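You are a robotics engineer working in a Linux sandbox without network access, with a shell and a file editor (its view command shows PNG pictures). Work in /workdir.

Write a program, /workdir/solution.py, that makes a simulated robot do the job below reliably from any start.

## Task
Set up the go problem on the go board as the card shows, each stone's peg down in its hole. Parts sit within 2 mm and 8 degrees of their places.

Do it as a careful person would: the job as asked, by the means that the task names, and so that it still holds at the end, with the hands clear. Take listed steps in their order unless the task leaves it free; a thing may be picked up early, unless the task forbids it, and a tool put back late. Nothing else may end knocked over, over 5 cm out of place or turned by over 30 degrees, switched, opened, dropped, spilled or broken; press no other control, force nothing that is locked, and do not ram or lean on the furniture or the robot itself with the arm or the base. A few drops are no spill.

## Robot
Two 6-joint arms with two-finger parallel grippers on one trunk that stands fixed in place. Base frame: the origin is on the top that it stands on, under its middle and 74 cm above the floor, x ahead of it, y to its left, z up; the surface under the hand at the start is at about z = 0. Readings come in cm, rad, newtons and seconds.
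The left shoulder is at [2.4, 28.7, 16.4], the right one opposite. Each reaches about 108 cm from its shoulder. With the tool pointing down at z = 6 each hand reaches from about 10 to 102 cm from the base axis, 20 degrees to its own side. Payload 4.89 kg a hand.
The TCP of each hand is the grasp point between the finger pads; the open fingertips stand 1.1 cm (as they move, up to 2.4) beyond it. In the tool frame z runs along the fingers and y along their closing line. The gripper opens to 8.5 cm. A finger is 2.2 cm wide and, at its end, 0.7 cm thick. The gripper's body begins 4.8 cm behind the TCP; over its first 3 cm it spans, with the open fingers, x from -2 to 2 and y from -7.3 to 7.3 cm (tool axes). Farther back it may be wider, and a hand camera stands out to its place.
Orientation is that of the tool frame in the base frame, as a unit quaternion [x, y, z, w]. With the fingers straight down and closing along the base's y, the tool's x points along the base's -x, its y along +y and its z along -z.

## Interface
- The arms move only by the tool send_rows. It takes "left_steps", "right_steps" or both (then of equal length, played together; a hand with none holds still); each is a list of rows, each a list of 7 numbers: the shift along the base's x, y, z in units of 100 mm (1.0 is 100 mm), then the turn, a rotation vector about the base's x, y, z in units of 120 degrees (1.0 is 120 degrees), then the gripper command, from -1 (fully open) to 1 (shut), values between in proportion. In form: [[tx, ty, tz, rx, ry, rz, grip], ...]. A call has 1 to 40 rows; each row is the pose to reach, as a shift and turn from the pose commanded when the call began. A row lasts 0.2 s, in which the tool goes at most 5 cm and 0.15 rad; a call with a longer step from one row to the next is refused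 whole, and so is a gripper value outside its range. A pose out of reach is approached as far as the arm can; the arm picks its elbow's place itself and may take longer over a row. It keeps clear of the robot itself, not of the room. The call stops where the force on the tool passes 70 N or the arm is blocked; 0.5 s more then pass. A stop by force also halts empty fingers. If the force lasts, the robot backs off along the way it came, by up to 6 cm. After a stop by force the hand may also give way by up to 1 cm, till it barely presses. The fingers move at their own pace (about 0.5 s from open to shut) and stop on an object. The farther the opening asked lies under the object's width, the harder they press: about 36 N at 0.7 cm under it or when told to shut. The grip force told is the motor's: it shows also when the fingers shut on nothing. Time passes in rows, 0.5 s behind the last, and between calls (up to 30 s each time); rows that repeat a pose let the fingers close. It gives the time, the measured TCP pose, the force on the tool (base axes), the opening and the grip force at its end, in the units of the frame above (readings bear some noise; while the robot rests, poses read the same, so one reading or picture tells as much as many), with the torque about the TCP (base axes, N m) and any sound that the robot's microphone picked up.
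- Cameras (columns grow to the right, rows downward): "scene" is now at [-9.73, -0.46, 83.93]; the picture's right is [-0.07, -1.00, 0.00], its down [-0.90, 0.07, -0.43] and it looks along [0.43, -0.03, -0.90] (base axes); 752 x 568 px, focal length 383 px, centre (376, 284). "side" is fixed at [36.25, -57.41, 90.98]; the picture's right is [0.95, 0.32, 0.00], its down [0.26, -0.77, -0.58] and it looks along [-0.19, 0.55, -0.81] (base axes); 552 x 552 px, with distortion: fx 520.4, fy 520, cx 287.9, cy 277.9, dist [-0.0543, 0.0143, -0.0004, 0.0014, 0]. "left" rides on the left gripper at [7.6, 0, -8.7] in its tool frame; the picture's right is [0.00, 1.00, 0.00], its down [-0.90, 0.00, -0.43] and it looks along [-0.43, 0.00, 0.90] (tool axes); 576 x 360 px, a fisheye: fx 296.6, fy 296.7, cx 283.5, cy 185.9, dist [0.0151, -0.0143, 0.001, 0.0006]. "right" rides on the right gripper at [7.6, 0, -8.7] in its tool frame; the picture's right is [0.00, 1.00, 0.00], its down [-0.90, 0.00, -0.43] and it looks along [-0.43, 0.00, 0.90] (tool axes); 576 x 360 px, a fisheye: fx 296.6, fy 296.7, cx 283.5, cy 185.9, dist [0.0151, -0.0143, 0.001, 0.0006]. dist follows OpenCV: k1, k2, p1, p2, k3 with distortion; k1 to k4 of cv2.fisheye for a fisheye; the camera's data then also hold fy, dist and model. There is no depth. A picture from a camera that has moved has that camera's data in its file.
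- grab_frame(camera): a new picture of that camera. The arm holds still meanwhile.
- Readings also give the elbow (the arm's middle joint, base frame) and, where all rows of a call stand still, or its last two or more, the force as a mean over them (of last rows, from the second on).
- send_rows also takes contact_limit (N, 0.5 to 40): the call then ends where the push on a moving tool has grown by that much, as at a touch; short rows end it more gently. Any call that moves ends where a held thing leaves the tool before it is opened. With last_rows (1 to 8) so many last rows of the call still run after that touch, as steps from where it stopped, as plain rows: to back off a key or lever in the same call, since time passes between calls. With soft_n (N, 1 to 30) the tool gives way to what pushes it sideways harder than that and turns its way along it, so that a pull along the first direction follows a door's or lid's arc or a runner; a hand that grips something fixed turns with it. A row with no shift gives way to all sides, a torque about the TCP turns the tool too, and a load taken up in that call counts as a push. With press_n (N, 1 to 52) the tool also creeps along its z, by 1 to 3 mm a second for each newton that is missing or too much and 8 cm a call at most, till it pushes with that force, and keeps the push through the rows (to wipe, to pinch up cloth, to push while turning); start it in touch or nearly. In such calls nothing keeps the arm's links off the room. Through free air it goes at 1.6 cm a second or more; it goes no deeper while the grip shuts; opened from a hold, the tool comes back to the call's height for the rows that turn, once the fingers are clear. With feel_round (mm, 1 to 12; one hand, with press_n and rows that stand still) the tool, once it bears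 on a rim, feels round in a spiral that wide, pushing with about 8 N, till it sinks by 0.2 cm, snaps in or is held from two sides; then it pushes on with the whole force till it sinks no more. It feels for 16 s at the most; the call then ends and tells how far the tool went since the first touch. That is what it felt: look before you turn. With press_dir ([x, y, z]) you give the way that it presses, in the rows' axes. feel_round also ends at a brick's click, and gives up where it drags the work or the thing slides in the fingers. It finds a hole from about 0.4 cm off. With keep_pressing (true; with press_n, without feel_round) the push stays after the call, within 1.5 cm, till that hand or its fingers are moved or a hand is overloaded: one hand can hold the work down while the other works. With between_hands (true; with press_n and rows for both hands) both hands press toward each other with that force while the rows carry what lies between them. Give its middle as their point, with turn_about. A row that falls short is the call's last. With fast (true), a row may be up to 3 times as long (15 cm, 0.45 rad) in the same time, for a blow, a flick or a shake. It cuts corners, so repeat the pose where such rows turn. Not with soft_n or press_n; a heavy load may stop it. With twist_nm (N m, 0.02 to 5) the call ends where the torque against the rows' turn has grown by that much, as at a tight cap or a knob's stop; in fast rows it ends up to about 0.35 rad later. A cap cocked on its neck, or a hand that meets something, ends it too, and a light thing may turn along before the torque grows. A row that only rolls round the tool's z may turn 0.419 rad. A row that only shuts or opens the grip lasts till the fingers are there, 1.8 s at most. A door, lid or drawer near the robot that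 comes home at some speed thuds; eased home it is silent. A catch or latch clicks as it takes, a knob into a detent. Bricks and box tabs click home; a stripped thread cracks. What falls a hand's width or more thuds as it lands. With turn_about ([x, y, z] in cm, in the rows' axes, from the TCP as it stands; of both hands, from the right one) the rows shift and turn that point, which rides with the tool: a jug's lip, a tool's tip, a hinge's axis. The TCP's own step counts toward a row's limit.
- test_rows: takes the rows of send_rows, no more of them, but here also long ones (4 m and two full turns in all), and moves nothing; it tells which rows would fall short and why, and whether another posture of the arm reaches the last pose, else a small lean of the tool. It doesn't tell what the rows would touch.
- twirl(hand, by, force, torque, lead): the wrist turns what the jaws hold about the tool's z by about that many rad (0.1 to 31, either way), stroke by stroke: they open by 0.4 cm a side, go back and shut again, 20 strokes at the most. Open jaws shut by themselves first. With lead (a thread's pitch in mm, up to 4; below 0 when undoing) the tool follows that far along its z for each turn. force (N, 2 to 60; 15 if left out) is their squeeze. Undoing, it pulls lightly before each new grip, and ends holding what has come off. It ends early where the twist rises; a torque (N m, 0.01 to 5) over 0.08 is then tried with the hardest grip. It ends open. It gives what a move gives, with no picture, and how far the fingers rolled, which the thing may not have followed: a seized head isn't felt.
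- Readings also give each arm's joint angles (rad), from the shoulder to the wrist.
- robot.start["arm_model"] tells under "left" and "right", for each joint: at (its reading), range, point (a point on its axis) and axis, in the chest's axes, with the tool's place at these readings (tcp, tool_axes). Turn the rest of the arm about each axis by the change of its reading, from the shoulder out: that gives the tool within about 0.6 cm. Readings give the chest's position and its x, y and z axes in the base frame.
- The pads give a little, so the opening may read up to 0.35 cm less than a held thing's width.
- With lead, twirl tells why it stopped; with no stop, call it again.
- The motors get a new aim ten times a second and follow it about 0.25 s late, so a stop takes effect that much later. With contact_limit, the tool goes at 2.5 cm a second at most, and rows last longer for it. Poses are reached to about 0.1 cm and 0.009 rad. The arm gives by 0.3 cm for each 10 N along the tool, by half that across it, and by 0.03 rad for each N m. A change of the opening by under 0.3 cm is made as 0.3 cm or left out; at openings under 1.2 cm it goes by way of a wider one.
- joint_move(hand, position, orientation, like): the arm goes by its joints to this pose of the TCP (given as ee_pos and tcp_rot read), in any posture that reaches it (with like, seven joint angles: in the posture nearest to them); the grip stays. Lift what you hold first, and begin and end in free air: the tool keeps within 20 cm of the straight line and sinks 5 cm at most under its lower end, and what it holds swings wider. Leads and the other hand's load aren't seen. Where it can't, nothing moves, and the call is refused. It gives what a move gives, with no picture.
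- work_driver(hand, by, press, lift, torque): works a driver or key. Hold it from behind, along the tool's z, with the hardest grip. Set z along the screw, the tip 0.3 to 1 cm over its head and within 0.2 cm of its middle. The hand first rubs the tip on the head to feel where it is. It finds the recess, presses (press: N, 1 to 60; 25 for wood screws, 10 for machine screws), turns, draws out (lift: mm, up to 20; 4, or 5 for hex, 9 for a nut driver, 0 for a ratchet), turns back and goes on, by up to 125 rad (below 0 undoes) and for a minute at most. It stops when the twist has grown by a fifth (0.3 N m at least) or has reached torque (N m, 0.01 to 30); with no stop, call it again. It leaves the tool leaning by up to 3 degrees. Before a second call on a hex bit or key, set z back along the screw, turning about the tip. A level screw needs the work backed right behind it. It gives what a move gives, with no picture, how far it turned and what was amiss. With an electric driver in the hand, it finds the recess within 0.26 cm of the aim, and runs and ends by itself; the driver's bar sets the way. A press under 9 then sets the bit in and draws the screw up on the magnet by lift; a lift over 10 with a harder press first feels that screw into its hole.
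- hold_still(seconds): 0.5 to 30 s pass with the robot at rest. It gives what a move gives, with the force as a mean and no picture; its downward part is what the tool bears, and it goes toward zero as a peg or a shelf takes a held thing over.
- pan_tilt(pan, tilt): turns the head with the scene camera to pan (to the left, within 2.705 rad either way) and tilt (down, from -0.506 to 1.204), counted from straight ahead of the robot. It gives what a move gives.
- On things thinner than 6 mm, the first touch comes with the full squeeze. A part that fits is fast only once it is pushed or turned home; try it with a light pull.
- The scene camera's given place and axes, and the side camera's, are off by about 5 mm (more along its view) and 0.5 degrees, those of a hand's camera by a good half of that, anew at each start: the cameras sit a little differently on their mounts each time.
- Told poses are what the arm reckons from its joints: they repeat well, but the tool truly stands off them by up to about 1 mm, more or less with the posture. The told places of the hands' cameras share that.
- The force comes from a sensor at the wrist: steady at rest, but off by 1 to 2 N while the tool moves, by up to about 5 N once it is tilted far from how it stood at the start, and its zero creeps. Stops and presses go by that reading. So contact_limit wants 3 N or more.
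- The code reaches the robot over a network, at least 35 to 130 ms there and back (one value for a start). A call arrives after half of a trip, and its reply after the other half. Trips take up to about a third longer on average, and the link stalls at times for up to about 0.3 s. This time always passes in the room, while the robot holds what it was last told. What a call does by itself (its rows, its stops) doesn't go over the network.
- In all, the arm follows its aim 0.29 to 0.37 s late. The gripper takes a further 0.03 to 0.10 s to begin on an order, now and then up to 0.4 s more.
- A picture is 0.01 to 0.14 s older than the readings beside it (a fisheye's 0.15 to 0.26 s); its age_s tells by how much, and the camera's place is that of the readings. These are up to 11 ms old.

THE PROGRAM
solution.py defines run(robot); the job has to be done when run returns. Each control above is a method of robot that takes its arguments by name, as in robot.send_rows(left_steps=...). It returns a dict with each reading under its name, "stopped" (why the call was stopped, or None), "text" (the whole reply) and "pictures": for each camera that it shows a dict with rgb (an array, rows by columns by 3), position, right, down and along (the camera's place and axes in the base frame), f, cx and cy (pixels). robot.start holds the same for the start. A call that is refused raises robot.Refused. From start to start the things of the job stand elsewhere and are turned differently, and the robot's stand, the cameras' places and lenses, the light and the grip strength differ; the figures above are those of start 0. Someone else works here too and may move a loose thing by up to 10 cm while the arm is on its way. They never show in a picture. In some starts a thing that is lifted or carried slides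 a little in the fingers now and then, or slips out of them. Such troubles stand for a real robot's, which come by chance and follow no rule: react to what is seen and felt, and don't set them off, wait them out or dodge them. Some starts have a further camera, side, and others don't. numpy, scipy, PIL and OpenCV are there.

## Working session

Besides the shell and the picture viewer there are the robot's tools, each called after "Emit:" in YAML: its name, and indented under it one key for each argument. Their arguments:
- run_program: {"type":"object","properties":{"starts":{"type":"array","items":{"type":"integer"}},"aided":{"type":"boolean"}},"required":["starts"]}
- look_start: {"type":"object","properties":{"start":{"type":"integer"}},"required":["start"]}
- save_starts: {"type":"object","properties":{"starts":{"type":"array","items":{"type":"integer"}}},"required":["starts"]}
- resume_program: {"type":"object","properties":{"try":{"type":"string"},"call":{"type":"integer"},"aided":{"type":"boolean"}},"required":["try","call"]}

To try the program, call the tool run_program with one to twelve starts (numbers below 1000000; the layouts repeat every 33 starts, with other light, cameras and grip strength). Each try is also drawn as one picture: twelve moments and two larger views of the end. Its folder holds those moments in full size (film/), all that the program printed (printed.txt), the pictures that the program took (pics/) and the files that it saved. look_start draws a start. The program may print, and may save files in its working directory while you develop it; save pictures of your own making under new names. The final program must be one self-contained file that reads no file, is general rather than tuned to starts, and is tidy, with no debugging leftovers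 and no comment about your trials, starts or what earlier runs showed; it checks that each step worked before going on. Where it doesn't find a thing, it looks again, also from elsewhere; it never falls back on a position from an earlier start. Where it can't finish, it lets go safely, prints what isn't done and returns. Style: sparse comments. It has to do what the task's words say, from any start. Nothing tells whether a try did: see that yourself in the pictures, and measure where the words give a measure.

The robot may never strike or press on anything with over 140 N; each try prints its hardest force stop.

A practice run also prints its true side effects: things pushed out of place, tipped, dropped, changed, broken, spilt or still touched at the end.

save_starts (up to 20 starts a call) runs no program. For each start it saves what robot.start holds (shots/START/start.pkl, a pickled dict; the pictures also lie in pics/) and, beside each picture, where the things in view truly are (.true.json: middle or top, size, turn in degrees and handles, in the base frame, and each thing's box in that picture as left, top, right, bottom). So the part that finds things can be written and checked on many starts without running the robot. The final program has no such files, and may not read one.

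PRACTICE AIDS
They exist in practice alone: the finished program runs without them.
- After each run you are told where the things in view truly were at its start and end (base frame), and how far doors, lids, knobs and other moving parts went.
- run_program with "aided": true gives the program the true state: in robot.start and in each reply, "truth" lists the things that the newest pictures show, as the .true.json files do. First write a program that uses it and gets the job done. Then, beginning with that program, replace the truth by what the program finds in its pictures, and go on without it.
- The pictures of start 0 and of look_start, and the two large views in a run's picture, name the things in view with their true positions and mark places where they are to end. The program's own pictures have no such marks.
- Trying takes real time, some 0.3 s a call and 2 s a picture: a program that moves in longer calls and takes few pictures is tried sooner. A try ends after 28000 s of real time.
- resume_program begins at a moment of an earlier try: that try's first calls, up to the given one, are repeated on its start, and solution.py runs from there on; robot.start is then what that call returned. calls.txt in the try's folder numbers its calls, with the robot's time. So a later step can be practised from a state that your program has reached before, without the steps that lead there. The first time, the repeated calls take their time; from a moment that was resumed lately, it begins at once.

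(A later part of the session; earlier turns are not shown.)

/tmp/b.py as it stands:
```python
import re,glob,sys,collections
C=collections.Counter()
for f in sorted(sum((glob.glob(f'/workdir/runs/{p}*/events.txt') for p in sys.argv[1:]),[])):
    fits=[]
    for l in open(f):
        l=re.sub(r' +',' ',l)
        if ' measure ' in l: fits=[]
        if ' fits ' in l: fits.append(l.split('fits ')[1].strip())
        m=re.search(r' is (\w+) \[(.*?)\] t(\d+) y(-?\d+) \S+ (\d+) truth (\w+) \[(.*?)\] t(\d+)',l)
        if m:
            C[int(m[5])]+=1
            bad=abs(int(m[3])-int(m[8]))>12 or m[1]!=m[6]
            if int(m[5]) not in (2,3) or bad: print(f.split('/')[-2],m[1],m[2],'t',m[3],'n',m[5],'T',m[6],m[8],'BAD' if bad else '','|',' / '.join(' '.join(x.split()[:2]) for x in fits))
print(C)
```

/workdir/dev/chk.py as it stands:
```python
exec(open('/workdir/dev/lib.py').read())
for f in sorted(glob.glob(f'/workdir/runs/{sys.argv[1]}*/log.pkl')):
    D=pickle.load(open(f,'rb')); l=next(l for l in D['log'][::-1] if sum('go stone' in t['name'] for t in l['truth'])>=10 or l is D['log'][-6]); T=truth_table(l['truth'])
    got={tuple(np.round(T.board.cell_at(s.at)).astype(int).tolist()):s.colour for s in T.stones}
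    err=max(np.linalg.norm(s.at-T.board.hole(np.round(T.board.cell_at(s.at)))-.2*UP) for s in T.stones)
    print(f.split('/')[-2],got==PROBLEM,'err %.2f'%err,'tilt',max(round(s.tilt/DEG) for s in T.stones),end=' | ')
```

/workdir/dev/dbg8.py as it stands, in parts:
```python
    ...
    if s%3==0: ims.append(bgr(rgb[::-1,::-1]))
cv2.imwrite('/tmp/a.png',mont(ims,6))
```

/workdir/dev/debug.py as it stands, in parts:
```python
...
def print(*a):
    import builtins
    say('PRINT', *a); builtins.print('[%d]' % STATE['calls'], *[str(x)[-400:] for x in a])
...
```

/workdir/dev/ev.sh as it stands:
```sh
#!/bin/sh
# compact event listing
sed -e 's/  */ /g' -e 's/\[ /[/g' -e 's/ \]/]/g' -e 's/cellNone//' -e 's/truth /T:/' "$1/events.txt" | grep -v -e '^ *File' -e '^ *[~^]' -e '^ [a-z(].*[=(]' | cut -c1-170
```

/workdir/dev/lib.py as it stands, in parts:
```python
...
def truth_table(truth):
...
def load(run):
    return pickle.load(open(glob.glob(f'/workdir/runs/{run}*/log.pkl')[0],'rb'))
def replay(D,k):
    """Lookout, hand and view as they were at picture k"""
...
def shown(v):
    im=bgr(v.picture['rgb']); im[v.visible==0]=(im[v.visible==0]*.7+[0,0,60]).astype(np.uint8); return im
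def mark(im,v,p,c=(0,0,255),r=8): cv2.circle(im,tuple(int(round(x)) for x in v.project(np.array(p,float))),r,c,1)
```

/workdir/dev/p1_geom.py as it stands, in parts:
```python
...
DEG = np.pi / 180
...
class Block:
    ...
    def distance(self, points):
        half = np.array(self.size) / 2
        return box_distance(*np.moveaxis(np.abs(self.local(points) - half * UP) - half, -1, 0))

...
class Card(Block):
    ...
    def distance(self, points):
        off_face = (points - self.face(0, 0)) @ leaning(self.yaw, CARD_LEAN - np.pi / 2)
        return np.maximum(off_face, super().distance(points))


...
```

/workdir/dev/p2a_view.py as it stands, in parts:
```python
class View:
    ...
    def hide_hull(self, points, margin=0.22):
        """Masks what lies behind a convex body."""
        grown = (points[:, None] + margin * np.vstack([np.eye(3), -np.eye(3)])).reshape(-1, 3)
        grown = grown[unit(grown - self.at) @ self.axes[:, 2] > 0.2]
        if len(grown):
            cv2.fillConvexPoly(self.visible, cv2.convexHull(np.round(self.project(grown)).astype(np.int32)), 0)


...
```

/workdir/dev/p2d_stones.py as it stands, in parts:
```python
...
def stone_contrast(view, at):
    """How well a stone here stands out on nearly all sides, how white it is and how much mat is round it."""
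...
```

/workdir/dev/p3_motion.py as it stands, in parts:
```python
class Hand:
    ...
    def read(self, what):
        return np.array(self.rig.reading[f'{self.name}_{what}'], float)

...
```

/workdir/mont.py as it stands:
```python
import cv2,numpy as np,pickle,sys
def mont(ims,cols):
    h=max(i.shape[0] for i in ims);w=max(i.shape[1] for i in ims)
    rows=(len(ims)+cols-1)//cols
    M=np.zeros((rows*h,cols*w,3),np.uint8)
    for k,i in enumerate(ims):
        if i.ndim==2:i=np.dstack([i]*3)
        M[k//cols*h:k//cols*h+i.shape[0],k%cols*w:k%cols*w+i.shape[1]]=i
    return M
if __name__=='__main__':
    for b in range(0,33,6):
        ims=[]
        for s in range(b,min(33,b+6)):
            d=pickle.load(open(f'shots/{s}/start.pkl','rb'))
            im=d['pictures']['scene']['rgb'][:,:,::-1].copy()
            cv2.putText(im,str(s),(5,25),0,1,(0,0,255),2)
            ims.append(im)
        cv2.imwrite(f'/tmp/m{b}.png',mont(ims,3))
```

Emit:
run_program:
  starts: [127,108,122,130,118,120,114,113,105,109,125,129]
  aided: true

```text
start 127: the program ran to its end; ended at 561 s after 426 calls; force stops 0; side effects: none; picture: runs/017_start127/film.png
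truly, at the start (base frame, cm): go board middle [33.7, 6.3, 1.4], turned -85.0 degrees; black go stone middle [15.5, 32.9, 0.8], turned -77.0 degrees; black go stone middle [15.6, 16.6, 1.1], turned 158.0 degrees; black go stone middle [37.4, 30.0, 1.1], turned -73.0 degrees; black go stone middle [16.9, 36.0, 1.1], turned 33.0 degrees; black go stone middle [13.7, 20.5, 1.1], turned -13.0 degrees; white go stone middle [20.4, -32.5, 1.1], turned -95.0 degrees; white go stone middle [28.9, -32.6, 1.1], turned -29.0 degrees; white go stone middle [14.6, 3.0, 1.1], turned 136.0 degrees; white go stone middle [36.4, -24.2, 1.1], turned 94.0 degrees; white go stone middle [32.6, -27.3, 1.1], turned 169.0 degrees; go problem card middle [60.4, 5.0, 13.3], turned -90.0 degrees; stone rack middle [29.0, 31.9, 1.2], turned -94.0 degrees; stone rack middle [25.5, -21.0, 1.2], turned -90.0 degrees
truly, at the end (base frame, cm): go board middle [33.7, 6.3, 1.4], turned -85.0 degrees; black go stone middle [24.7, 14.0, 3.0], turned 151.0 degrees; black go stone middle [27.9, 8.6, 3.0], turned -171.0 degrees; black go stone middle [24.8, 11.2, 3.0], turned -133.0 degrees; black go stone middle [30.3, 14.4, 3.0], turned -13.0 degrees; black go stone middle [25.3, 5.6, 3.0], turned 54.0 degrees; white go stone middle [30.4, 11.7, 3.0], turned -53.0 degrees; white go stone middle [28.1, 5.8, 3.0], turned -7.0 degrees; white go stone middle [30.7, 8.8, 3.0], turned 160.0 degrees; white go stone middle [35.9, 14.9, 3.0], turned 145.0 degrees; white go stone middle [25.8, 0.1, 3.0], turned 171.0 degrees
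[102] Trying again: the fingers did not get the stone by its rim.
[426] All 10 stones are in their holes.
[426] calls 426 pics 91 real 1968 cpu 74

start 108: the program ran to its end; ended at 516 s after 403 calls; force stops 0; side effects: none; picture: runs/017_start108/film.png
truly, at the start (base frame, cm): go board middle [35.1, -5.0, 1.4], turned -90.0 degrees; black go stone middle [19.7, 14.1, 1.1], turned -92.0 degrees; black go stone middle [16.9, 30.7, 1.1], turned -110.0 degrees; black go stone middle [16.2, 8.7, 1.1], turned 9.0 degrees; black go stone middle [30.6, 25.8, 0.8], turned -106.0 degrees; black go stone middle [32.5, 29.6, 1.1], turned 150.0 degrees; white go stone middle [14.2, 1.3, 1.1], turned 149.0 degrees; white go stone middle [14.0, -13.9, 1.1], turned 173.0 degrees; white go stone middle [14.7, -33.8, 1.1], turned -56.0 degrees; white go stone middle [15.9, -27.7, 1.1], turned 32.0 degrees; white go stone middle [33.8, -25.1, 1.1], turned 30.0 degrees; go problem card middle [60.6, -6.7, 13.3], turned -90.0 degrees; stone rack middle [24.5, 23.2, 1.2], turned -84.0 degrees; stone rack middle [25.5, -31.0, 1.2], turned -90.0 degrees
truly, at the end (base frame, cm): go board middle [35.1, -5.0, 1.4], turned -90.0 degrees; black go stone middle [26.7, 0.5, 3.0], turned -60.0 degrees; black go stone middle [29.5, -2.3, 3.0], turned -90.0 degrees; black go stone middle [32.2, 3.4, 3.0], turned 81.0 degrees; black go stone middle [26.7, -5.1, 3.0], turned -125.0 degrees; black go stone middle [26.6, 3.3, 3.0], turned -172.0 degrees; white go stone middle [26.7, -10.6, 3.0], turned 141.0 degrees; white go stone middle [37.8, 3.5, 3.0], turned 163.0 degrees; white go stone middle [32.3, -2.2, 3.0], turned -174.0 degrees; white go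 stone middle [29.5, -5.0, 3.0], turned 25.0 degrees; white go stone middle [32.3, 0.6, 3.0], turned 42.0 degrees
[69] Trying again: the stone is no longer there.
[403] All 10 stones are in their holes.
[403] calls 403 pics 88 real 1865 cpu 67

start 122: the program ran to its end; ended at 404 s after 323 calls; force stops 0; side effects: none; picture: runs/017_start122/film.png
truly, at the start (base frame, cm): go board middle [28.4, 5.0, 1.4], turned -90.0 degrees; black go stone middle [31.9, 34.9, 1.1], turned -83.0 degrees; black go stone middle [30.2, 24.1, 1.1], turned 47.0 degrees; black go stone middle [24.7, 41.5, 1.1], turned 45.0 degrees; black go stone middle [11.5, 13.4, 1.1], turned -57.0 degrees; black go stone middle [9.3, 20.4, 1.1], turned -177.0 degrees; white go stone middle [18.4, -34.1, 1.1], turned -51.0 degrees; white go stone middle [10.6, -1.9, 1.1], turned 78.0 degrees; white go stone middle [12.9, -20.9, 1.1], turned -176.0 degrees; white go stone middle [28.7, -26.8, 2.6], turned -108.0 degrees; white go stone middle [9.4, -9.8, 1.1], turned -101.0 degrees; go problem card middle [55.3, 5.2, 13.3], turned -91.0 degrees; stone rack middle [26.0, -21.9, 1.2], turned -87.0 degrees
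truly, at the end (base frame, cm): go board middle [28.4, 5.0, 1.4], turned -90.0 degrees; black go stone middle [20.0, 10.6, 3.0], turned -126.0 degrees; black go stone middle [20.0, 13.4, 3.0], turned 13.0 degrees; black go stone middle [25.6, 13.4, 3.0], turned -102.0 degrees; black go stone middle [22.8, 7.8, 3.0], turned -90.0 degrees; black go stone middle [20.0, 5.0, 3.0], turned 124.0 degrees; white go stone middle [31.2, 13.4, 3.0], turned 179.0 degrees; white go stone middle [22.8, 5.0, 3.0], turned 31.0 degrees; white go stone middle [25.6, 10.6, 3.0], turned -169.0 degrees; white go stone middle [20.0, -0.6, 3.0], turned -56.0 degrees; white go stone middle [25.6, 7.8, 3.0], turned -85.0 degrees
[164] Trying again: the stone is no longer there.
[323] All 10 stones are in their holes.
[323] calls 323 pics 76 real 1500 cpu 47

start 130: the program ran to its end; ended at 554 s after 433 calls; force stops 0; side effects: none; picture: runs/017_start130/film.png
truly, at the start (base frame, cm): go board middle [34.0, 5.6, 1.4], turned -91.0 degrees; black go stone middle [15.8, 17.1, 1.1], turned 61.0 degrees; black go stone middle [23.9, 41.2, 1.1], turned 5.0 degrees; black go stone middle [27.7, 22.1, 1.0], turned -16.0 degrees; black go stone middle [35.7, 28.4, 1.1], turned 83.0 degrees; black go stone middle [33.9, 39.4, 1.1], turned -168.0 degrees; white go stone middle [17.5, -29.6, 1.1], turned 87.0 degrees; white go stone middle [35.1, -12.5, 1.1], turned -7.0 degrees; white go stone middle [36.9, -17.9, 1.1], turned -63.0 degrees; white go stone middle [23.4, -30.5, 1.1], turned 113.0 degrees; white go stone middle [29.6, -27.7, 1.1], turned 88.0 degrees; go problem card middle [59.6, 11.6, 13.3], turned -90.0 degrees; stone rack middle [26.3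, -19.0, 1.2], turned -91.0 degrees; stone rack middle [25.5, 31.0, 1.2], turned -90.0 degrees
truly, at the end (base frame, cm): go board middle [34.0, 5.6, 1.4], turned -91.0 degrees; black go stone middle [28.5, 8.5, 3.0], turned 84.0 degrees; black go stone middle [25.6, 5.7, 3.0], turned 101.0 degrees; black go stone middle [25.7, 11.3, 3.0], turned -102.0 degrees; black go stone middle [31.3, 14.1, 3.0], turned 60.0 degrees; black go stone middle [25.7, 14.1, 3.0], turned 180.0 degrees; white go stone middle [31.2, 11.2, 3.0], turned 108.0 degrees; white go stone middle [36.9, 14.0, 3.0], turned -7.0 degrees; white go stone middle [31.2, 8.4, 3.0], turned -33.0 degrees; white go stone middle [28.4, 5.7, 3.0], turned 122.0 degrees; white go stone middle [25.5, 0.1, 3.0], turned 163.0 degrees
[119] Trying again: the stone is no longer there.
[234] Trying again: the stone is no longer there.
[317] Trying again: the stone slipped out.
[433] All 10 stones are in their holes.
[433] calls 433 pics 102 real 2005 cpu 73

start 118: the program ran to its end; ended at 476 s after 358 calls; force stops 0; side effects: none; picture: runs/017_start118/film.png
truly, at the start (base frame, cm): go board middle [26.2, 3.5, 1.4], turned -89.0 degrees; black go stone middle [38.0, 23.5, 1.1], turned 164.0 degrees; black go stone middle [18.5, 39.2, 1.1], turned -83.0 degrees; black go stone middle [14.9, 31.7, 1.1], turned -97.0 degrees; black go stone middle [37.0, 32.4, 1.1], turned 142.0 degrees; black go stone middle [32.6, 22.5, 1.1], turned -149.0 degrees; white go stone middle [33.8, -27.8, 1.1], turned 23.0 degrees; white go stone middle [18.7, -14.7, 1.1], turned 85.0 degrees; white go stone middle [23.9, -29.4, 0.8], turned 56.0 degrees; white go stone middle [32.5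, -20.3, 1.1], turned 6.0 degrees; white go stone middle [17.1, -24.6, 1.1], turned 93.0 degrees; go problem card middle [55.7, -1.0, 13.3], turned -100.0 degrees; stone rack middle [25.5, 31.0, 1.2], turned -90.0 degrees
truly, at the end (base frame, cm): go board middle [26.2, 3.4, 1.4], turned -89.0 degrees; black go stone middle [17.7, 8.9, 3.0], turned 76.0 degrees; black go stone middle [17.6, 11.7, 3.0], turned -169.0 degrees; black go stone middle [17.7, 3.3, 3.0], turned -14.0 degrees; black go stone middle [20.6, 6.1, 3.0], turned 67.0 degrees; black go stone middle [23.2, 11.8, 3.0], turned -35.0 degrees; white go stone middle [28.8, 11.9, 3.0], turned 76.0 degrees; white go stone middle [17.9, -2.3, 3.0], turned 54.0 degrees; white go stone middle [23.3, 6.2, 3.0], turned -146.0 degrees; white go stone middle [23.2, 9.0, 3.0], turned -29.0 degrees; white go stone middle [20.6, 3.3, 3.0], turned 5.0 degrees
[358] All 10 stones are in their holes.
[358] calls 358 pics 79 real 1741 cpu 62

start 120: the program ran to its end; ended at 506 s after 389 calls; force stops 0; side effects: none; picture: runs/017_start120/film.png
truly, at the start (base frame, cm): go board middle [34.4, 5.8, 1.4], turned -88.0 degrees; black go stone middle [14.8, 26.2, 1.1], turned 121.0 degrees; black go stone middle [34.2, 39.1, 1.1], turned -79.0 degrees; black go stone middle [29.4, 42.5, 1.1], turned 38.0 degrees; black go stone middle [36.5, 25.8, 1.1], turned -107.0 degrees; black go stone middle [15.1, 14.7, 1.1], turned -56.0 degrees; white go stone middle [18.6, -32.5, 1.1], turned -119.0 degrees; white go stone middle [14.5, -3.2, 1.1], turned 134.0 degrees; white go stone middle [35.6, -30.1, 0.8], turned 37.0 degrees; white go stone middle [14.5, -27.6, 1.1], turned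 171.0 degrees; white go stone middle [16.7, -11.3, 1.1], turned -140.0 degrees; go problem card middle [60.4, 5.0, 13.3], turned -90.0 degrees; stone rack middle [31.8, -22.2, 1.2], turned -108.0 degrees; stone rack middle [24.7, 31.1, 1.2], turned -99.0 degrees
truly, at the end (base frame, cm): go board middle [34.4, 5.8, 1.4], turned -88.0 degrees; black go stone middle [26.0, 5.5, 3.0], turned -54.0 degrees; black go stone middle [28.8, 8.4, 3.0], turned 126.0 degrees; black go stone middle [25.7, 13.9, 3.0], turned -22.0 degrees; black go stone middle [31.4, 14.1, 3.0], turned -60.0 degrees; black go stone middle [25.8, 11.1, 3.0], turned 18.0 degrees; white go stone middle [28.8, 5.6, 3.0], turned -112.0 degrees; white go stone middle [31.5, 11.3, 3.0], turned 126.0 degrees; white go stone middle [36.9, 14.3, 3.0], turned 65.0 degrees; white go stone middle [31.6, 8.5, 3.0], turned 177.0 degrees; white go stone middle [26.2, -0.1, 3.0], turned -126.0 degrees
[389] All 10 stones are in their holes.
[389] calls 389 pics 89 real 1907 cpu 70

start 114: the program ran to its end; ended at 449 s after 376 calls; force stops 0; side effects: none; picture: runs/017_start114/film.png
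truly, at the start (base frame, cm): go board middle [33.4, 4.5, 1.4], turned -89.0 degrees; black go stone middle [37.6, 22.7, 1.1], turned -123.0 degrees; black go stone middle [33.8, 29.1, 1.1], turned 71.0 degrees; black go stone middle [36.8, 33.0, 1.1], turned 14.0 degrees; black go stone middle [25.7, 21.2, 1.0], turned 10.0 degrees; black go stone middle [13.0, 20.0, 1.1], turned -121.0 degrees; white go stone middle [30.3, -10.4, 0.8], turned 6.0 degrees; white go stone middle [18.2, -14.0, 1.1], turned 45.0 degrees; white go stone middle [14.4, -25.4, 1.1], turned -143.0 degrees; white go stone middle [15.1, -5.8, 1.1], turned 114.0 degrees; white go stone middle [36.2, -14.9, 1.1], turned -173.0 degrees; go problem card middle [59.3, 2.5, 13.3], turned -90.0 degrees; stone rack middle [26.6, -24.8, 1.2], turned -93.0 degrees
truly, at the end (base frame, cm): go board middle [33.4, 4.5, 1.4], turned -89.0 degrees; black go stone middle [24.9, 10.0, 3.0], turned -168.0 degrees; black go stone middle [30.5, 12.9, 3.0], turned 130.0 degrees; black go stone middle [24.9, 12.8, 3.0], turned -29.0 degrees; black go stone middle [27.7, 7.3, 3.0], turned -41.0 degrees; black go stone middle [25.0, 4.4, 3.0], turned -170.0 degrees; white go stone middle [25.1, -1.1, 3.0], turned 162.0 degrees; white go stone middle [30.5, 7.3, 3.0], turned 75.0 degrees; white go stone middle [27.8, 4.5, 3.0], turned -176.0 degrees; white go stone middle [36.0, 13.0, 3.0], turned 106.0 degrees; white go stone middle [30.5, 10.1, 3.0], turned -144.0 degrees
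[376] All 10 stones are in their holes.
[376] calls 376 pics 86 real 1729 cpu 62

start 113: the program ran to its end; ended at 515 s after 392 calls; force stops 0; side effects: none; picture: runs/017_start113/film.png
truly, at the start (base frame, cm): go board middle [33.4, 5.0, 1.4], turned -90.0 degrees; black go stone middle [14.4, 12.4, 1.1], turned -44.0 degrees; black go stone middle [15.8, 2.3, 1.1], turned -50.0 degrees; black go stone middle [13.3, 25.8, 1.1], turned 60.0 degrees; black go stone middle [24.2, 42.0, 1.1], turned -147.0 degrees; black go stone middle [33.1, 23.7, 1.1], turned 104.0 degrees; white go stone middle [38.3, -12.8, 1.1], turned 42.0 degrees; white go stone middle [22.6, -31.9, 1.1], turned -109.0 degrees; white go stone middle [37.4, -33.4, 1.0], turned 84.0 degrees; white go stone middle [26.8, -16.2, 1.0], turned 66.0 degrees; white go stone middle [13.2, -3.5, 1.1], turned -44.0 degrees; go problem card middle [59.4, 6.2, 13.3], turned -89.0 degrees; stone rack middle [31.9, -25.3, 1.2], turned -99.0 degrees; stone rack middle [25.5, 31.0, 1.2], turned -90.0 degrees
truly, at the end (base frame, cm): go board middle [33.4, 5.0, 1.4], turned -90.0 degrees; black go stone middle [25.0, 5.0, 3.0], turned -96.0 degrees; black go stone middle [25.0, 10.6, 3.0], turned 11.0 degrees; black go stone middle [27.8, 7.8, 3.0], turned -45.0 degrees; black go stone middle [25.0, 13.4, 3.0], turned 78.0 degrees; black go stone middle [30.6, 13.4, 3.0], turned -167.0 degrees; white go stone middle [36.2, 13.4, 3.0], turned 65.0 degrees; white go stone middle [27.8, 5.0, 3.0], turned -56.0 degrees; white go stone middle [25.0, -0.6, 3.0], turned -169.0 degrees; white go stone middle [30.6, 7.8, 3.0], turned -33.0 degrees; white go stone middle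 [30.6, 10.6, 3.0], turned -52.0 degrees
[80] Trying again: the fingers met something.
[392] All 10 stones are in their holes.
[392] calls 392 pics 92 real 1847 cpu 66

start 105: the program ran to its end; ended at 418 s after 343 calls; force stops 0; side effects: none; picture: runs/017_start105/film.png
truly, at the start (base frame, cm): go board middle [32.4, 5.7, 1.4], turned 83.0 degrees; black go stone middle [22.7, 45.1, 1.1], turned -58.0 degrees; black go stone middle [32.2, 33.6, 1.1], turned 9.0 degrees; black go stone middle [36.3, 36.9, 1.1], turned -164.0 degrees; black go stone middle [39.3, 25.7, 1.1], turned -43.0 degrees; black go stone middle [14.9, 32.6, 1.1], turned -59.0 degrees; white go stone middle [27.3, -33.4, 1.1], turned -88.0 degrees; white go stone middle [20.5, -34.1, 1.1], turned 58.0 degrees; white go stone middle [31.4, -14.5, 0.8], turned -172.0 degrees; white go stone middle [17.5, -14.8, 1.1], turned 97.0 degrees; white go stone middle [32.4, -21.7, 1.1], turned -172.0 degrees; go problem card middle [60.3, 6.1, 13.3], turned -89.0 degrees; stone rack middle [25.5, -21.0, 1.2], turned -90.0 degrees; stone rack middle [25.5, 31.0, 1.2], turned -90.0 degrees
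truly, at the end (base frame, cm): go board middle [32.4, 5.7, 1.4], turned 83.0 degrees; black go stone middle [39.7, -3.7, 3.0], turned -139.0 degrees; black go stone middle [40.1, -0.9, 3.0], turned 92.0 degrees; black go stone middle [37.6, 2.2, 3.0], turned 131.0 degrees; black go stone middle [34.1, -3.0, 3.0], turned -79.0 degrees; black go stone middle [40.7, 4.6, 3.0], turned 163.0 degrees; white go stone middle [28.5, -2.3, 3.0], turned -35.0 degrees; white go stone middle [38.0, 4.9, 3.0], turned 91.0 degrees; white go stone middle [34.8, 2.5, 3.0], turned -169.0 degrees; white go stone middle [41.4, 10.2, 3.0], turned 81.0 degrees; white go stone middle [34.5, -0.3, 3.0], turned -87.0 degrees
[135] Trying again: the stone is no longer there.
[343] All 10 stones are in their holes.
[343] calls 343 pics 76 real 1587 cpu 48

start 109: the program ran to its end; ended at 464 s after 349 calls; force stops 0; side effects: none; picture: runs/017_start109/film.png
truly, at the start (base frame, cm): go board middle [34.0, 4.6, 1.4], turned -87.0 degrees; black go stone middle [31.1, 28.5, 1.1], turned -30.0 degrees; black go stone middle [15.3, 17.2, 1.1], turned 109.0 degrees; black go stone middle [37.6, 38.6, 1.1], turned -137.0 degrees; black go stone middle [26.2, 22.7, 1.1], turned 99.0 degrees; black go stone middle [27.7, 45.2, 1.1], turned 8.0 degrees; white go stone middle [37.1, -24.9, 1.1], turned 179.0 degrees; white go stone middle [16.0, -7.8, 1.1], turned 103.0 degrees; white go stone middle [13.7, -15.1, 1.1], turned -72.0 degrees; white go stone middle [34.2, -20.0, 1.1], turned 105.0 degrees; white go stone middle [16.3, -2.4, 1.1], turned -117.0 degrees; go problem card middle [60.4, 5.0, 13.3], turned -90.0 degrees; stone rack middle [25.2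, 32.9, 1.2], turned -95.0 degrees
truly, at the end (base frame, cm): go board middle [34.0, 4.6, 1.4], turned -87.0 degrees; black go stone middle [25.3, 9.9, 3.0], turned -114.0 degrees; black go stone middle [25.6, 4.2, 3.0], turned 68.0 degrees; black go stone middle [30.8, 12.9, 3.0], turned -106.0 degrees; black go stone middle [28.2, 7.2, 3.0], turned -85.0 degrees; black go stone middle [25.2, 12.6, 3.0], turned -87.0 degrees; white go stone middle [36.4, 13.2, 3.0], turned -144.0 degrees; white go stone middle [31.1, 7.3, 3.0], turned 85.0 degrees; white go stone middle [28.4, 4.3, 3.0], turned -140.0 degrees; white go stone middle [25.9, -1.3, 3.0], turned 134.0 degrees; white go stone middle [30.9, 10.1, 3.0], turned -110.0 degrees
[257] Trying again: the stone is no longer there.
[349] All 10 stones are in their holes.
[349] calls 349 pics 81 real 1674 cpu 51

start 125: the program ran to its end; ended at 420 s after 338 calls; force stops 0; side effects: none; picture: runs/017_start125/film.png
truly, at the start (base frame, cm): go board middle [34.7, -5.8, 1.4], turned -91.0 degrees; black go stone middle [21.8, 33.7, 1.1], turned 174.0 degrees; black go stone middle [38.3, 24.2, 1.1], turned -71.0 degrees; black go stone middle [17.8, 13.4, 1.1], turned -62.0 degrees; black go stone middle [28.3, 31.3, 1.1], turned 57.0 degrees; black go stone middle [34.6, 30.0, 1.1], turned 74.0 degrees; white go stone middle [15.9, -2.6, 1.1], turned -66.0 degrees; white go stone middle [30.6, -26.7, 0.8], turned -82.0 degrees; white go stone middle [34.4, -31.6, 1.1], turned -54.0 degrees; white go stone middle [17.1, -23.0, 1.1], turned -17.0 degrees; white go stone middle [17.8, -32.2, 1.1], turned -45.0 degrees; go problem card middle [60.4, -5.0, 13.3], turned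 -90.0 degrees; stone rack middle [24.2, -34.0, 1.2], turned -92.0 degrees; stone rack middle [28.9, 22.6, 1.2], turned -85.0 degrees
truly, at the end (base frame, cm): go board middle [34.7, -5.8, 1.4], turned -91.0 degrees; black go stone middle [26.4, 2.7, 3.0], turned 137.0 degrees; black go stone middle [32.1, 2.6, 3.0], turned -39.0 degrees; black go stone middle [26.5, -0.1, 3.0], turned -123.0 degrees; black go stone middle [26.3, -5.6, 3.0], turned 151.0 degrees; black go stone middle [29.2, -2.9, 3.0], turned -121.0 degrees; white go stone middle [32.1, -0.1, 3.0], turned -81.0 degrees; white go stone middle [26.2, -11.2, 3.0], turned -140.0 degrees; white go stone middle [37.7, 2.5, 3.0], turned -9.0 degrees; white go stone middle [29.2, -5.7, 3.0], turned -101.0 degrees; white go stone middle [32.0, -3.0, 3.0], turned 45.0 degrees
[338] All 10 stones are in their holes.
[338] calls 338 pics 78 real 1603 cpu 50

start 129: the program ran to its end; ended at 477 s after 370 calls; force stops 0; side effects: none; picture: runs/017_start129/film.png
truly, at the start (base frame, cm): go board middle [34.1, -3.9, 1.4], turned -90.0 degrees; black go stone middle [34.2, 24.7, 1.1], turned 25.0 degrees; black go stone middle [21.1, 33.4, 1.1], turned 66.0 degrees; black go stone middle [16.1, -12.5, 1.1], turned -11.0 degrees; black go stone middle [29.6, 31.4, 1.1], turned 96.0 degrees; black go stone middle [22.3, 15.4, 1.1], turned 153.0 degrees; white go stone middle [15.6, -33.6, 0.8], turned -117.0 degrees; white go stone middle [18.0, -25.5, 1.1], turned -5.0 degrees; white go stone middle [24.9, -42.0, 1.1], turned 85.0 degrees; white go stone middle [37.3, -22.0, 1.1], turned 129.0 degrees; white go stone middle [19.7, -43.3, 1.1], turned -12.0 degrees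; go problem card middle [60.4, -5.0, 13.3], turned -90.0 degrees
truly, at the end (base frame, cm): go board middle [34.1, -3.9, 1.4], turned -90.0 degrees; black go stone middle [28.5, -1.1, 3.0], turned -79.0 degrees; black go stone middle [25.8, 1.7, 3.0], turned 12.0 degrees; black go stone middle [25.7, 4.5, 3.0], turned -49.0 degrees; black go stone middle [31.4, 4.5, 3.0], turned 51.0 degrees; black go stone middle [25.7, -3.9, 3.0], turned 154.0 degrees; white go stone middle [28.6, -3.9, 3.0], turned -41.0 degrees; white go stone middle [31.3, 1.7, 3.0], turned 49.0 degrees; white go stone middle [25.7, -9.5, 3.0], turned -134.0 degrees; white go stone middle [36.9, 4.5, 3.0], turned 160.0 degrees; white go stone middle [31.3, -1.1, 3.0], turned 56.0 degrees
[370] All 10 stones are in their holes.
[370] calls 370 pics 86 real 1810 cpu 52
```

```bash
cd /workdir; python3 dev/chk.py 017; echo; for s in 127 113 130; do echo == $s; sh dev/ev.sh runs/017_start$s | grep -v -e peck -e fits -e refused | grep -B6 -A3 -e 'did not get' -e 'met some' -e 'slipped' | cut -c1-150; done; grep -c DOUBT runs/017_*/events.txt | tr '\n' ' '
```

```text
017_start105 True err 0.12 tilt 0 | 017_start108 True err 0.14 tilt 0 | 017_start109 True err 0.15 tilt 0 | 017_start113 True err 0.00 tilt 0 | 017_start114 True err 0.15 tilt 0 | 017_start118 True err 0.11 tilt 0 | 017_start120 True err 0.10 tilt 0 | 017_start122 True err 0.00 tilt 0 | 017_start125 True err 0.11 tilt 0 | 017_start127 True err 0.14 tilt 0 | 017_start129 True err 0.10 tilt 0 | 017_start130 True err 0.11 tilt 0 | 
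== 127
[78/22] picked at [36.42 -24.25 1.3] op 2.08
[81/23] held [35.75 14.78 7.61] T:white [35.7, 14.8, 7.5] t0 op 2.08
[87/24] left white [35.83 14.77 3.24] t0 y0 cell(1, 5) T:white [35.8, 14.9, 3.0] t0
[87/24] measure right white [32.43 -27.27 1.1] t0 y0 
[93/26] is white [32.64 -27.4 1.3] t0 y0  2 T:white [32.6, -27.3, 1.1] t0
[93/26] plan c0.4 right idle25 y-3 p0 off[0. 0. 1.99] h1.0 o3.2 -> (2, 3) y19 p0 o3.2 s0.15 0s
[102/27] PRINT Trying again: the fingers did not get the stone by its rim.
[111/29] measure left black [16.55 35.9 1.1] t0 y0 
[126/32] is black [16.92 35.93 1.3] t0 y0  3 T:black [16.9, 36.0, 1.1] t0
[126/32] plan c2.6 left idle25 y94 p-42 off[0.75 0. 1.99] h1.0 o3.2 -> (1, 3) y86 p-42 o3.2 s0.27 2s
== 113
 white [50.85 -14.26 1.1] t0 y0  n2
 white [22.29 -32.05 1.1] t0 y0  n2
[64/19] measure right white [50.85 -14.26 1.1] t0 y0 
[73/22] is white [51.11 -14.18 1.] t49 y160  3 T:white [38.3, -12.8, 1.1] t0
[73/22] plan c11.5 right idle25 y372 p-14 off[-0.75 0. 2.19] h0.9 o3.2 -> 49 y52 p-14 o3.2 s0.00 3s
[79/23] touched [0. 0. 0.9] [-0.1 0. -0.5]
[80/23] PRINT Trying again: the fingers met something.
[86/25] measure right white [38.11 -12.54 1.1] t0 y0 
[92/27] is white [38.28 -12.81 1.3] t0 y0  2 T:white [38.3, -12.8, 1.1] t0
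[92/27] plan c0.3 right idle25 y104 p0 off[0. 0. 1.99] h1.0 o3.2 -> (1, 5) y127 p0 o3.2 s0.15 0s
== 130
[296/72] measure left black [23.64 41.26 1.1] t0 y0 
[305/75] is black [23.97 41.21 1.3] t0 y0  3 T:black [23.9, 41.2, 1.1] t0
[305/75] plan c2.0 right idle14 y89 p0 off[0. 0. 1.99] h1.0 o3.2 -> (4, 1) y6 p0 o3.2 s0.15 4s
[308/75] plan c2.2 left idle25 y-60 p28 off[-0.75 0. 1.99] h1.0 o3.2 -> (4, 1) y0 p28 o3.2 s0.26 3s
[316/76] STOP stopped in row 4 (left hand): the held thing left the tool; the commanded pose is now the measured one {}
[316/76] FOLLOW stopped in row 4 (left hand): the held thing left the tool; left [24.09 41. 8.59 -1.05 0.49] [24.08 41. 8.61 -1.05 0.49]
[317/76] PRINT Trying again: the stone slipped out.
[325/78] measure right white [29.47 -27.86 1.1] t0 y0 
[331/80] is white [29.66 -27.66 1.3] t0 y0  2 T:white [29.6, -27.7, 1.1] t0
[331/80] plan c1.0 right idle25 y89 p0 off[-0.55 0. 1.99] h1.0 o3.2 -> (6, 1) y164 p0 o3.2 s0.15 1s
runs/017_start105/events.txt:0 runs/017_start108/events.txt:0 runs/017_start109/events.txt:0 runs/017_start113/events.txt:0 runs/017_start114/events.txt:0 runs/017_start118/events.txt:0 runs/017_start120/events.txt:0 runs/017_start122/events.txt:0 runs/017_start125/events.txt:0 runs/017_start127/events.txt:0 runs/017_start129/events.txt:0 runs/017_start130/events.txt:0 
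```

```bash
cd /workdir; python3 /tmp/b.py 017; python3 /tmp/tab.py 017 | awk '$4!=0 || $NF!~/^[0-3]$/'; grep -h "FOLLOW\|STOP\|no plan" runs/017_*/events.txt | cut -c1-170; sh dev/ev.sh runs/017_start127 | grep -e ' plan' -e ' is ' | cut -c1-130
```

```text
017_start113 white  51.11 -14.18 1.  t 49 n 3 T white 0 BAD | 49:0.18 90:0.13 / 49:0.19 0:0.15
Counter({2: 93, 3: 43})
start105 49 sl 0 p 7 x 0.75 z 2.19 -> (3, 3) -42 op 2.11 t 6 n 13 
start114 49 sl -1 p 0 x -0.55 z 2.19 -> (6, 1) 49 op 2.05 t 1 n 4 
start118 49 sl -20 p -14 x 0.75 z 2.19 -> 49 -14 op 2.24 t None n 0 
start127 49 sl 32 p -42 x 0. z 2.36 -> 49 -42 op 2.16 t None n 0 
start114 49 sl 32 p 7 x 0.75 z 1.99 -> 49 7 op 2.21 t None n 0 
start120 49 sl 32 p 0 x 0.75 z 2.19 -> 49 0 op 2.21 t None n 0 
start113 90 sl -1 p -7 x 0. z 2.19 -> 49 34 op 2.05 t None n 0 
start130 90 sl 10 p 0 x 0.3 z 2.19 -> 49 -41 op 2.16 t None n 0 
[316/76]   STOP stopped in row 4 (left hand): the held thing left the tool; the commanded pose is now the measured one {}
[316/76]   FOLLOW stopped in row 4 (left hand): the held thing left the tool;  left [24.09 41.    8.59 -1.05  0.49] [24.08 41.    8.61 -1.05  0.49]
[70/21] is white [36.44 -24.29 1.3] t0 y0  2 T:white [36.4, -24.2, 1.1] t0
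[70/21] plan c0.3 right idle25 y79 p0 off[0. 0. 1.99] h1.0 o3.2 -> (1, 5) y131 p0 o3.2 s0.15 0s
[93/26] is white [32.64 -27.4 1.3] t0 y0  2 T:white [32.6, -27.3, 1.1] t0
[93/26] plan c0.4 right idle25 y-3 p0 off[0. 0. 1.99] h1.0 o3.2 -> (2, 3) y19 p0 o3.2 s0.15 0s
[126/32] is black [16.92 35.93 1.3] t0 y0  3 T:black [16.9, 36.0, 1.1] t0
[126/32] plan c2.6 left idle25 y94 p-42 off[0.75 0. 1.99] h1.0 o3.2 -> (1, 3) y86 p-42 o3.2 s0.27 2s
[129/32] plan c3.1 left idle70 y-85 p42 off[-0.75 0. 2.19] h0.9 o3.2 -> (1, 3) y86 p42 o3.2 s0.12 3s
[135/32] plan c4.0 left idle14 y-85 p42 off[-0.75 0. 1.99] h1.0 o3.2 -> (1, 1) y244 p42 o3.2 s0.27 3s
[140/32] plan c4.3 left idle25 y94 p-42 off[0.75 0. 1.99] h1.0 o3.2 -> (1, 3) y266 p-42 o3.2 s0.27 3s
[146/32] plan c5.1 left idle70 y124 p-35 off[0.75 0. 2.19] h0.9 o3.2 -> (1, 3) y79 p-35 o3.2 s0.11 3s
[172/37] is white [14.62 2.94 1.3] t0 y0  2 T:white [14.6, 3.0, 1.1] t0
[172/37] plan c0.3 left idle25 y-47 p0 off[0. 0. 1.99] h1.0 o3.2 -> (3, 3) y-25 p0 o3.2 s0.15 0s
[198/43] is black [37.43 29.95 1.3] t0 y0  3 T:black [37.4, 30.0, 1.1] t0
[198/43] plan c0.3 left idle25 y154 p0 off[0. 0. 1.99] h1.0 o3.2 -> (2, 1) y94 p0 o3.2 s0.15 0s
[220/48] is black [15.6 16.54 1.3] t0 y0  2 T:black [15.6, 16.6, 1.1] t0
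[220/48] plan c0.6 left idle25 y-32 p0 off[0. 0. 1.99] h1.0 o3.2 -> (3, 2) y-2 p0 o3.2 s0.15 0s
[244/53] is white [28.91 -32.71 1.3] t0 y0  2 T:white [28.9, -32.6, 1.1] t0
[244/53] plan c0.9 right idle25 y252 p-7 off[0. 0. 1.99] h1.0 o3.2 -> (4, 2) y-85 p-7 o3.2 s0.28 1s
[270/59] is white [36.58 -31.25 1.05] t90 y320  3 T:white [36.4, -31.0, 1.1] t90
[270/59] plan c3.6 right idle25 y320 p0 off[0. 0. 2.19] h1.0 o3.2 -> 49 y105 p-41 o3.2 s0.01 1s
[294/64] is white [42.04 -38.06 1.] t49 y104  3 T:white [42.1, -38.2, 0.8] t49
[294/64] plan c1.3 right idle25 y104 p49 off[-0.3 0. 1.99] h1.0 o3.2 -> (6, 1) y-40 p0 o3.2 s0.15 3s
[324/70] is black [15.65 32.95 1.] t49 y40  3 T:black [15.5, 32.9, 0.8] t49
[324/70] plan c8.7 left idle25 y72 p-42 off[0. 0. 2.36] h1.0 o3.2 -> 49 y127 p-42 o3.2 s0.00 3s
[348/75] is black [41.93 43.95 1.] t49 y92  3 T:black [41.9, 43.8, 0.8] t49
[348/75] plan c1.3 left idle25 y92 p49 off[-0.3 0. 1.99] h1.0 o3.2 -> (1, 1) y-85 p0 o3.2 s0.15 3s
[373/80] is black [13.73 20.47 1.3] t0 y0  2 T:black [13.7, 20.5, 1.1] t0
[373/80] plan c1.0 left idle25 y-55 p7 off[0. 0. 1.99] h1.0 o3.2 -> (4, 1) y12 p7 o3.2 s0.28 1s
[397/85] is white [20.43 -32.59 1.3] t0 y0  2 T:white [20.4, -32.5, 1.1] t0
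[397/85] plan c1.7 right idle25 y57 p21 off[0. 0. 2.19] h0.8 o3.2 -> (2, 3) y94 p21 o3.2 s0.33 2s
```

```bash
cd /workdir; cat > /tmp/a.py <<'E'
exec(open('/workdir/dev/lib.py').read())
D=load('017_start113'); ims=[]
for k in (19,20,21,22):
    lo,h,v=replay(D,k); v.hide_hull(lo.table.card.face_points,0.6); im=shown(v); mark(im,v,[51.1,-14.2,1],(0,255,0),22); ims.append(im)
    print(lo.table.card.at,lo.table.card.yaw/DEG,lo.table.card.distance(np.array([51.1,-14.2,1])),stone_contrast(v,np.array([51.1,-14.2,1])))
print([t for t in D['start']['truth'] if 'card' in t['name']])
cv2.imwrite('/tmp/a.png',np.vstack([np.hstack(ims[:2]),np.hstack(ims[2:])]))
for f in sorted(glob.glob('/workdir/runs/01[67]_*/log.pkl')):
    D=pickle.load(open(f,'rb')); c=D['log'][-1]['table']['card']; T=truth_table(D['start']['truth']); 
    print(f.split('/')[-2],(c[0]-T.card.at)[:2],'%.1f'%((c[1]-T.card.yaw)/DEG),end=' | ')
E
python3 /tmp/a.py
```

```text
[59.61  9.12  0.  ] 1.8750000000000002 2.0339903103658585 (np.float32(0.53893435), np.float32(0.9092603), np.float64(0.6666666666666666))
[59.61  9.12  0.  ] 1.8750000000000002 2.0339903103658585 (np.float32(0.6427752), np.float32(0.9717454), np.float64(0.6666666666666666))
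[59.61  9.12  0.  ] 1.8750000000000002 2.0339903103658585 (np.float32(0.25783992), np.float32(0.7363292), np.float64(0.5))
[59.61  9.12  0.  ] 1.8750000000000002 2.0339903103658585 (np.float32(1.189115), np.float32(1.0347376), np.float64(0.8))
[{'name': 'go problem card', 'centre': [59.4, 6.2, 13.3], 'size': [42.0, 19.3, 26.5], 'yaw': -89.0, 'tilt': 0, 'foot_top_z': [0.0, 26.5]}]
016_start15 [0.24 0.03] 0.4 | 016_start19 [0.01 0.25] 0.7 | 016_start22 [ 0.1  -0.25] -0.2 | 016_start23 [ 0.08 -0.11] -0.5 | 016_start28 [-0.11 -0.22] -0.4 | Traceback (most recent call last):
  File "/tmp/a.py", line 10, in <module>
    print(f.split('/')[-2],(c[0]-T.card.at)[:2],'%.1f'%((c[1]-T.card.yaw)/DEG),end=' | ')
                                 ^^^^^^^^^
AttributeError: 'NoneType' object has no attribute 'at'
```

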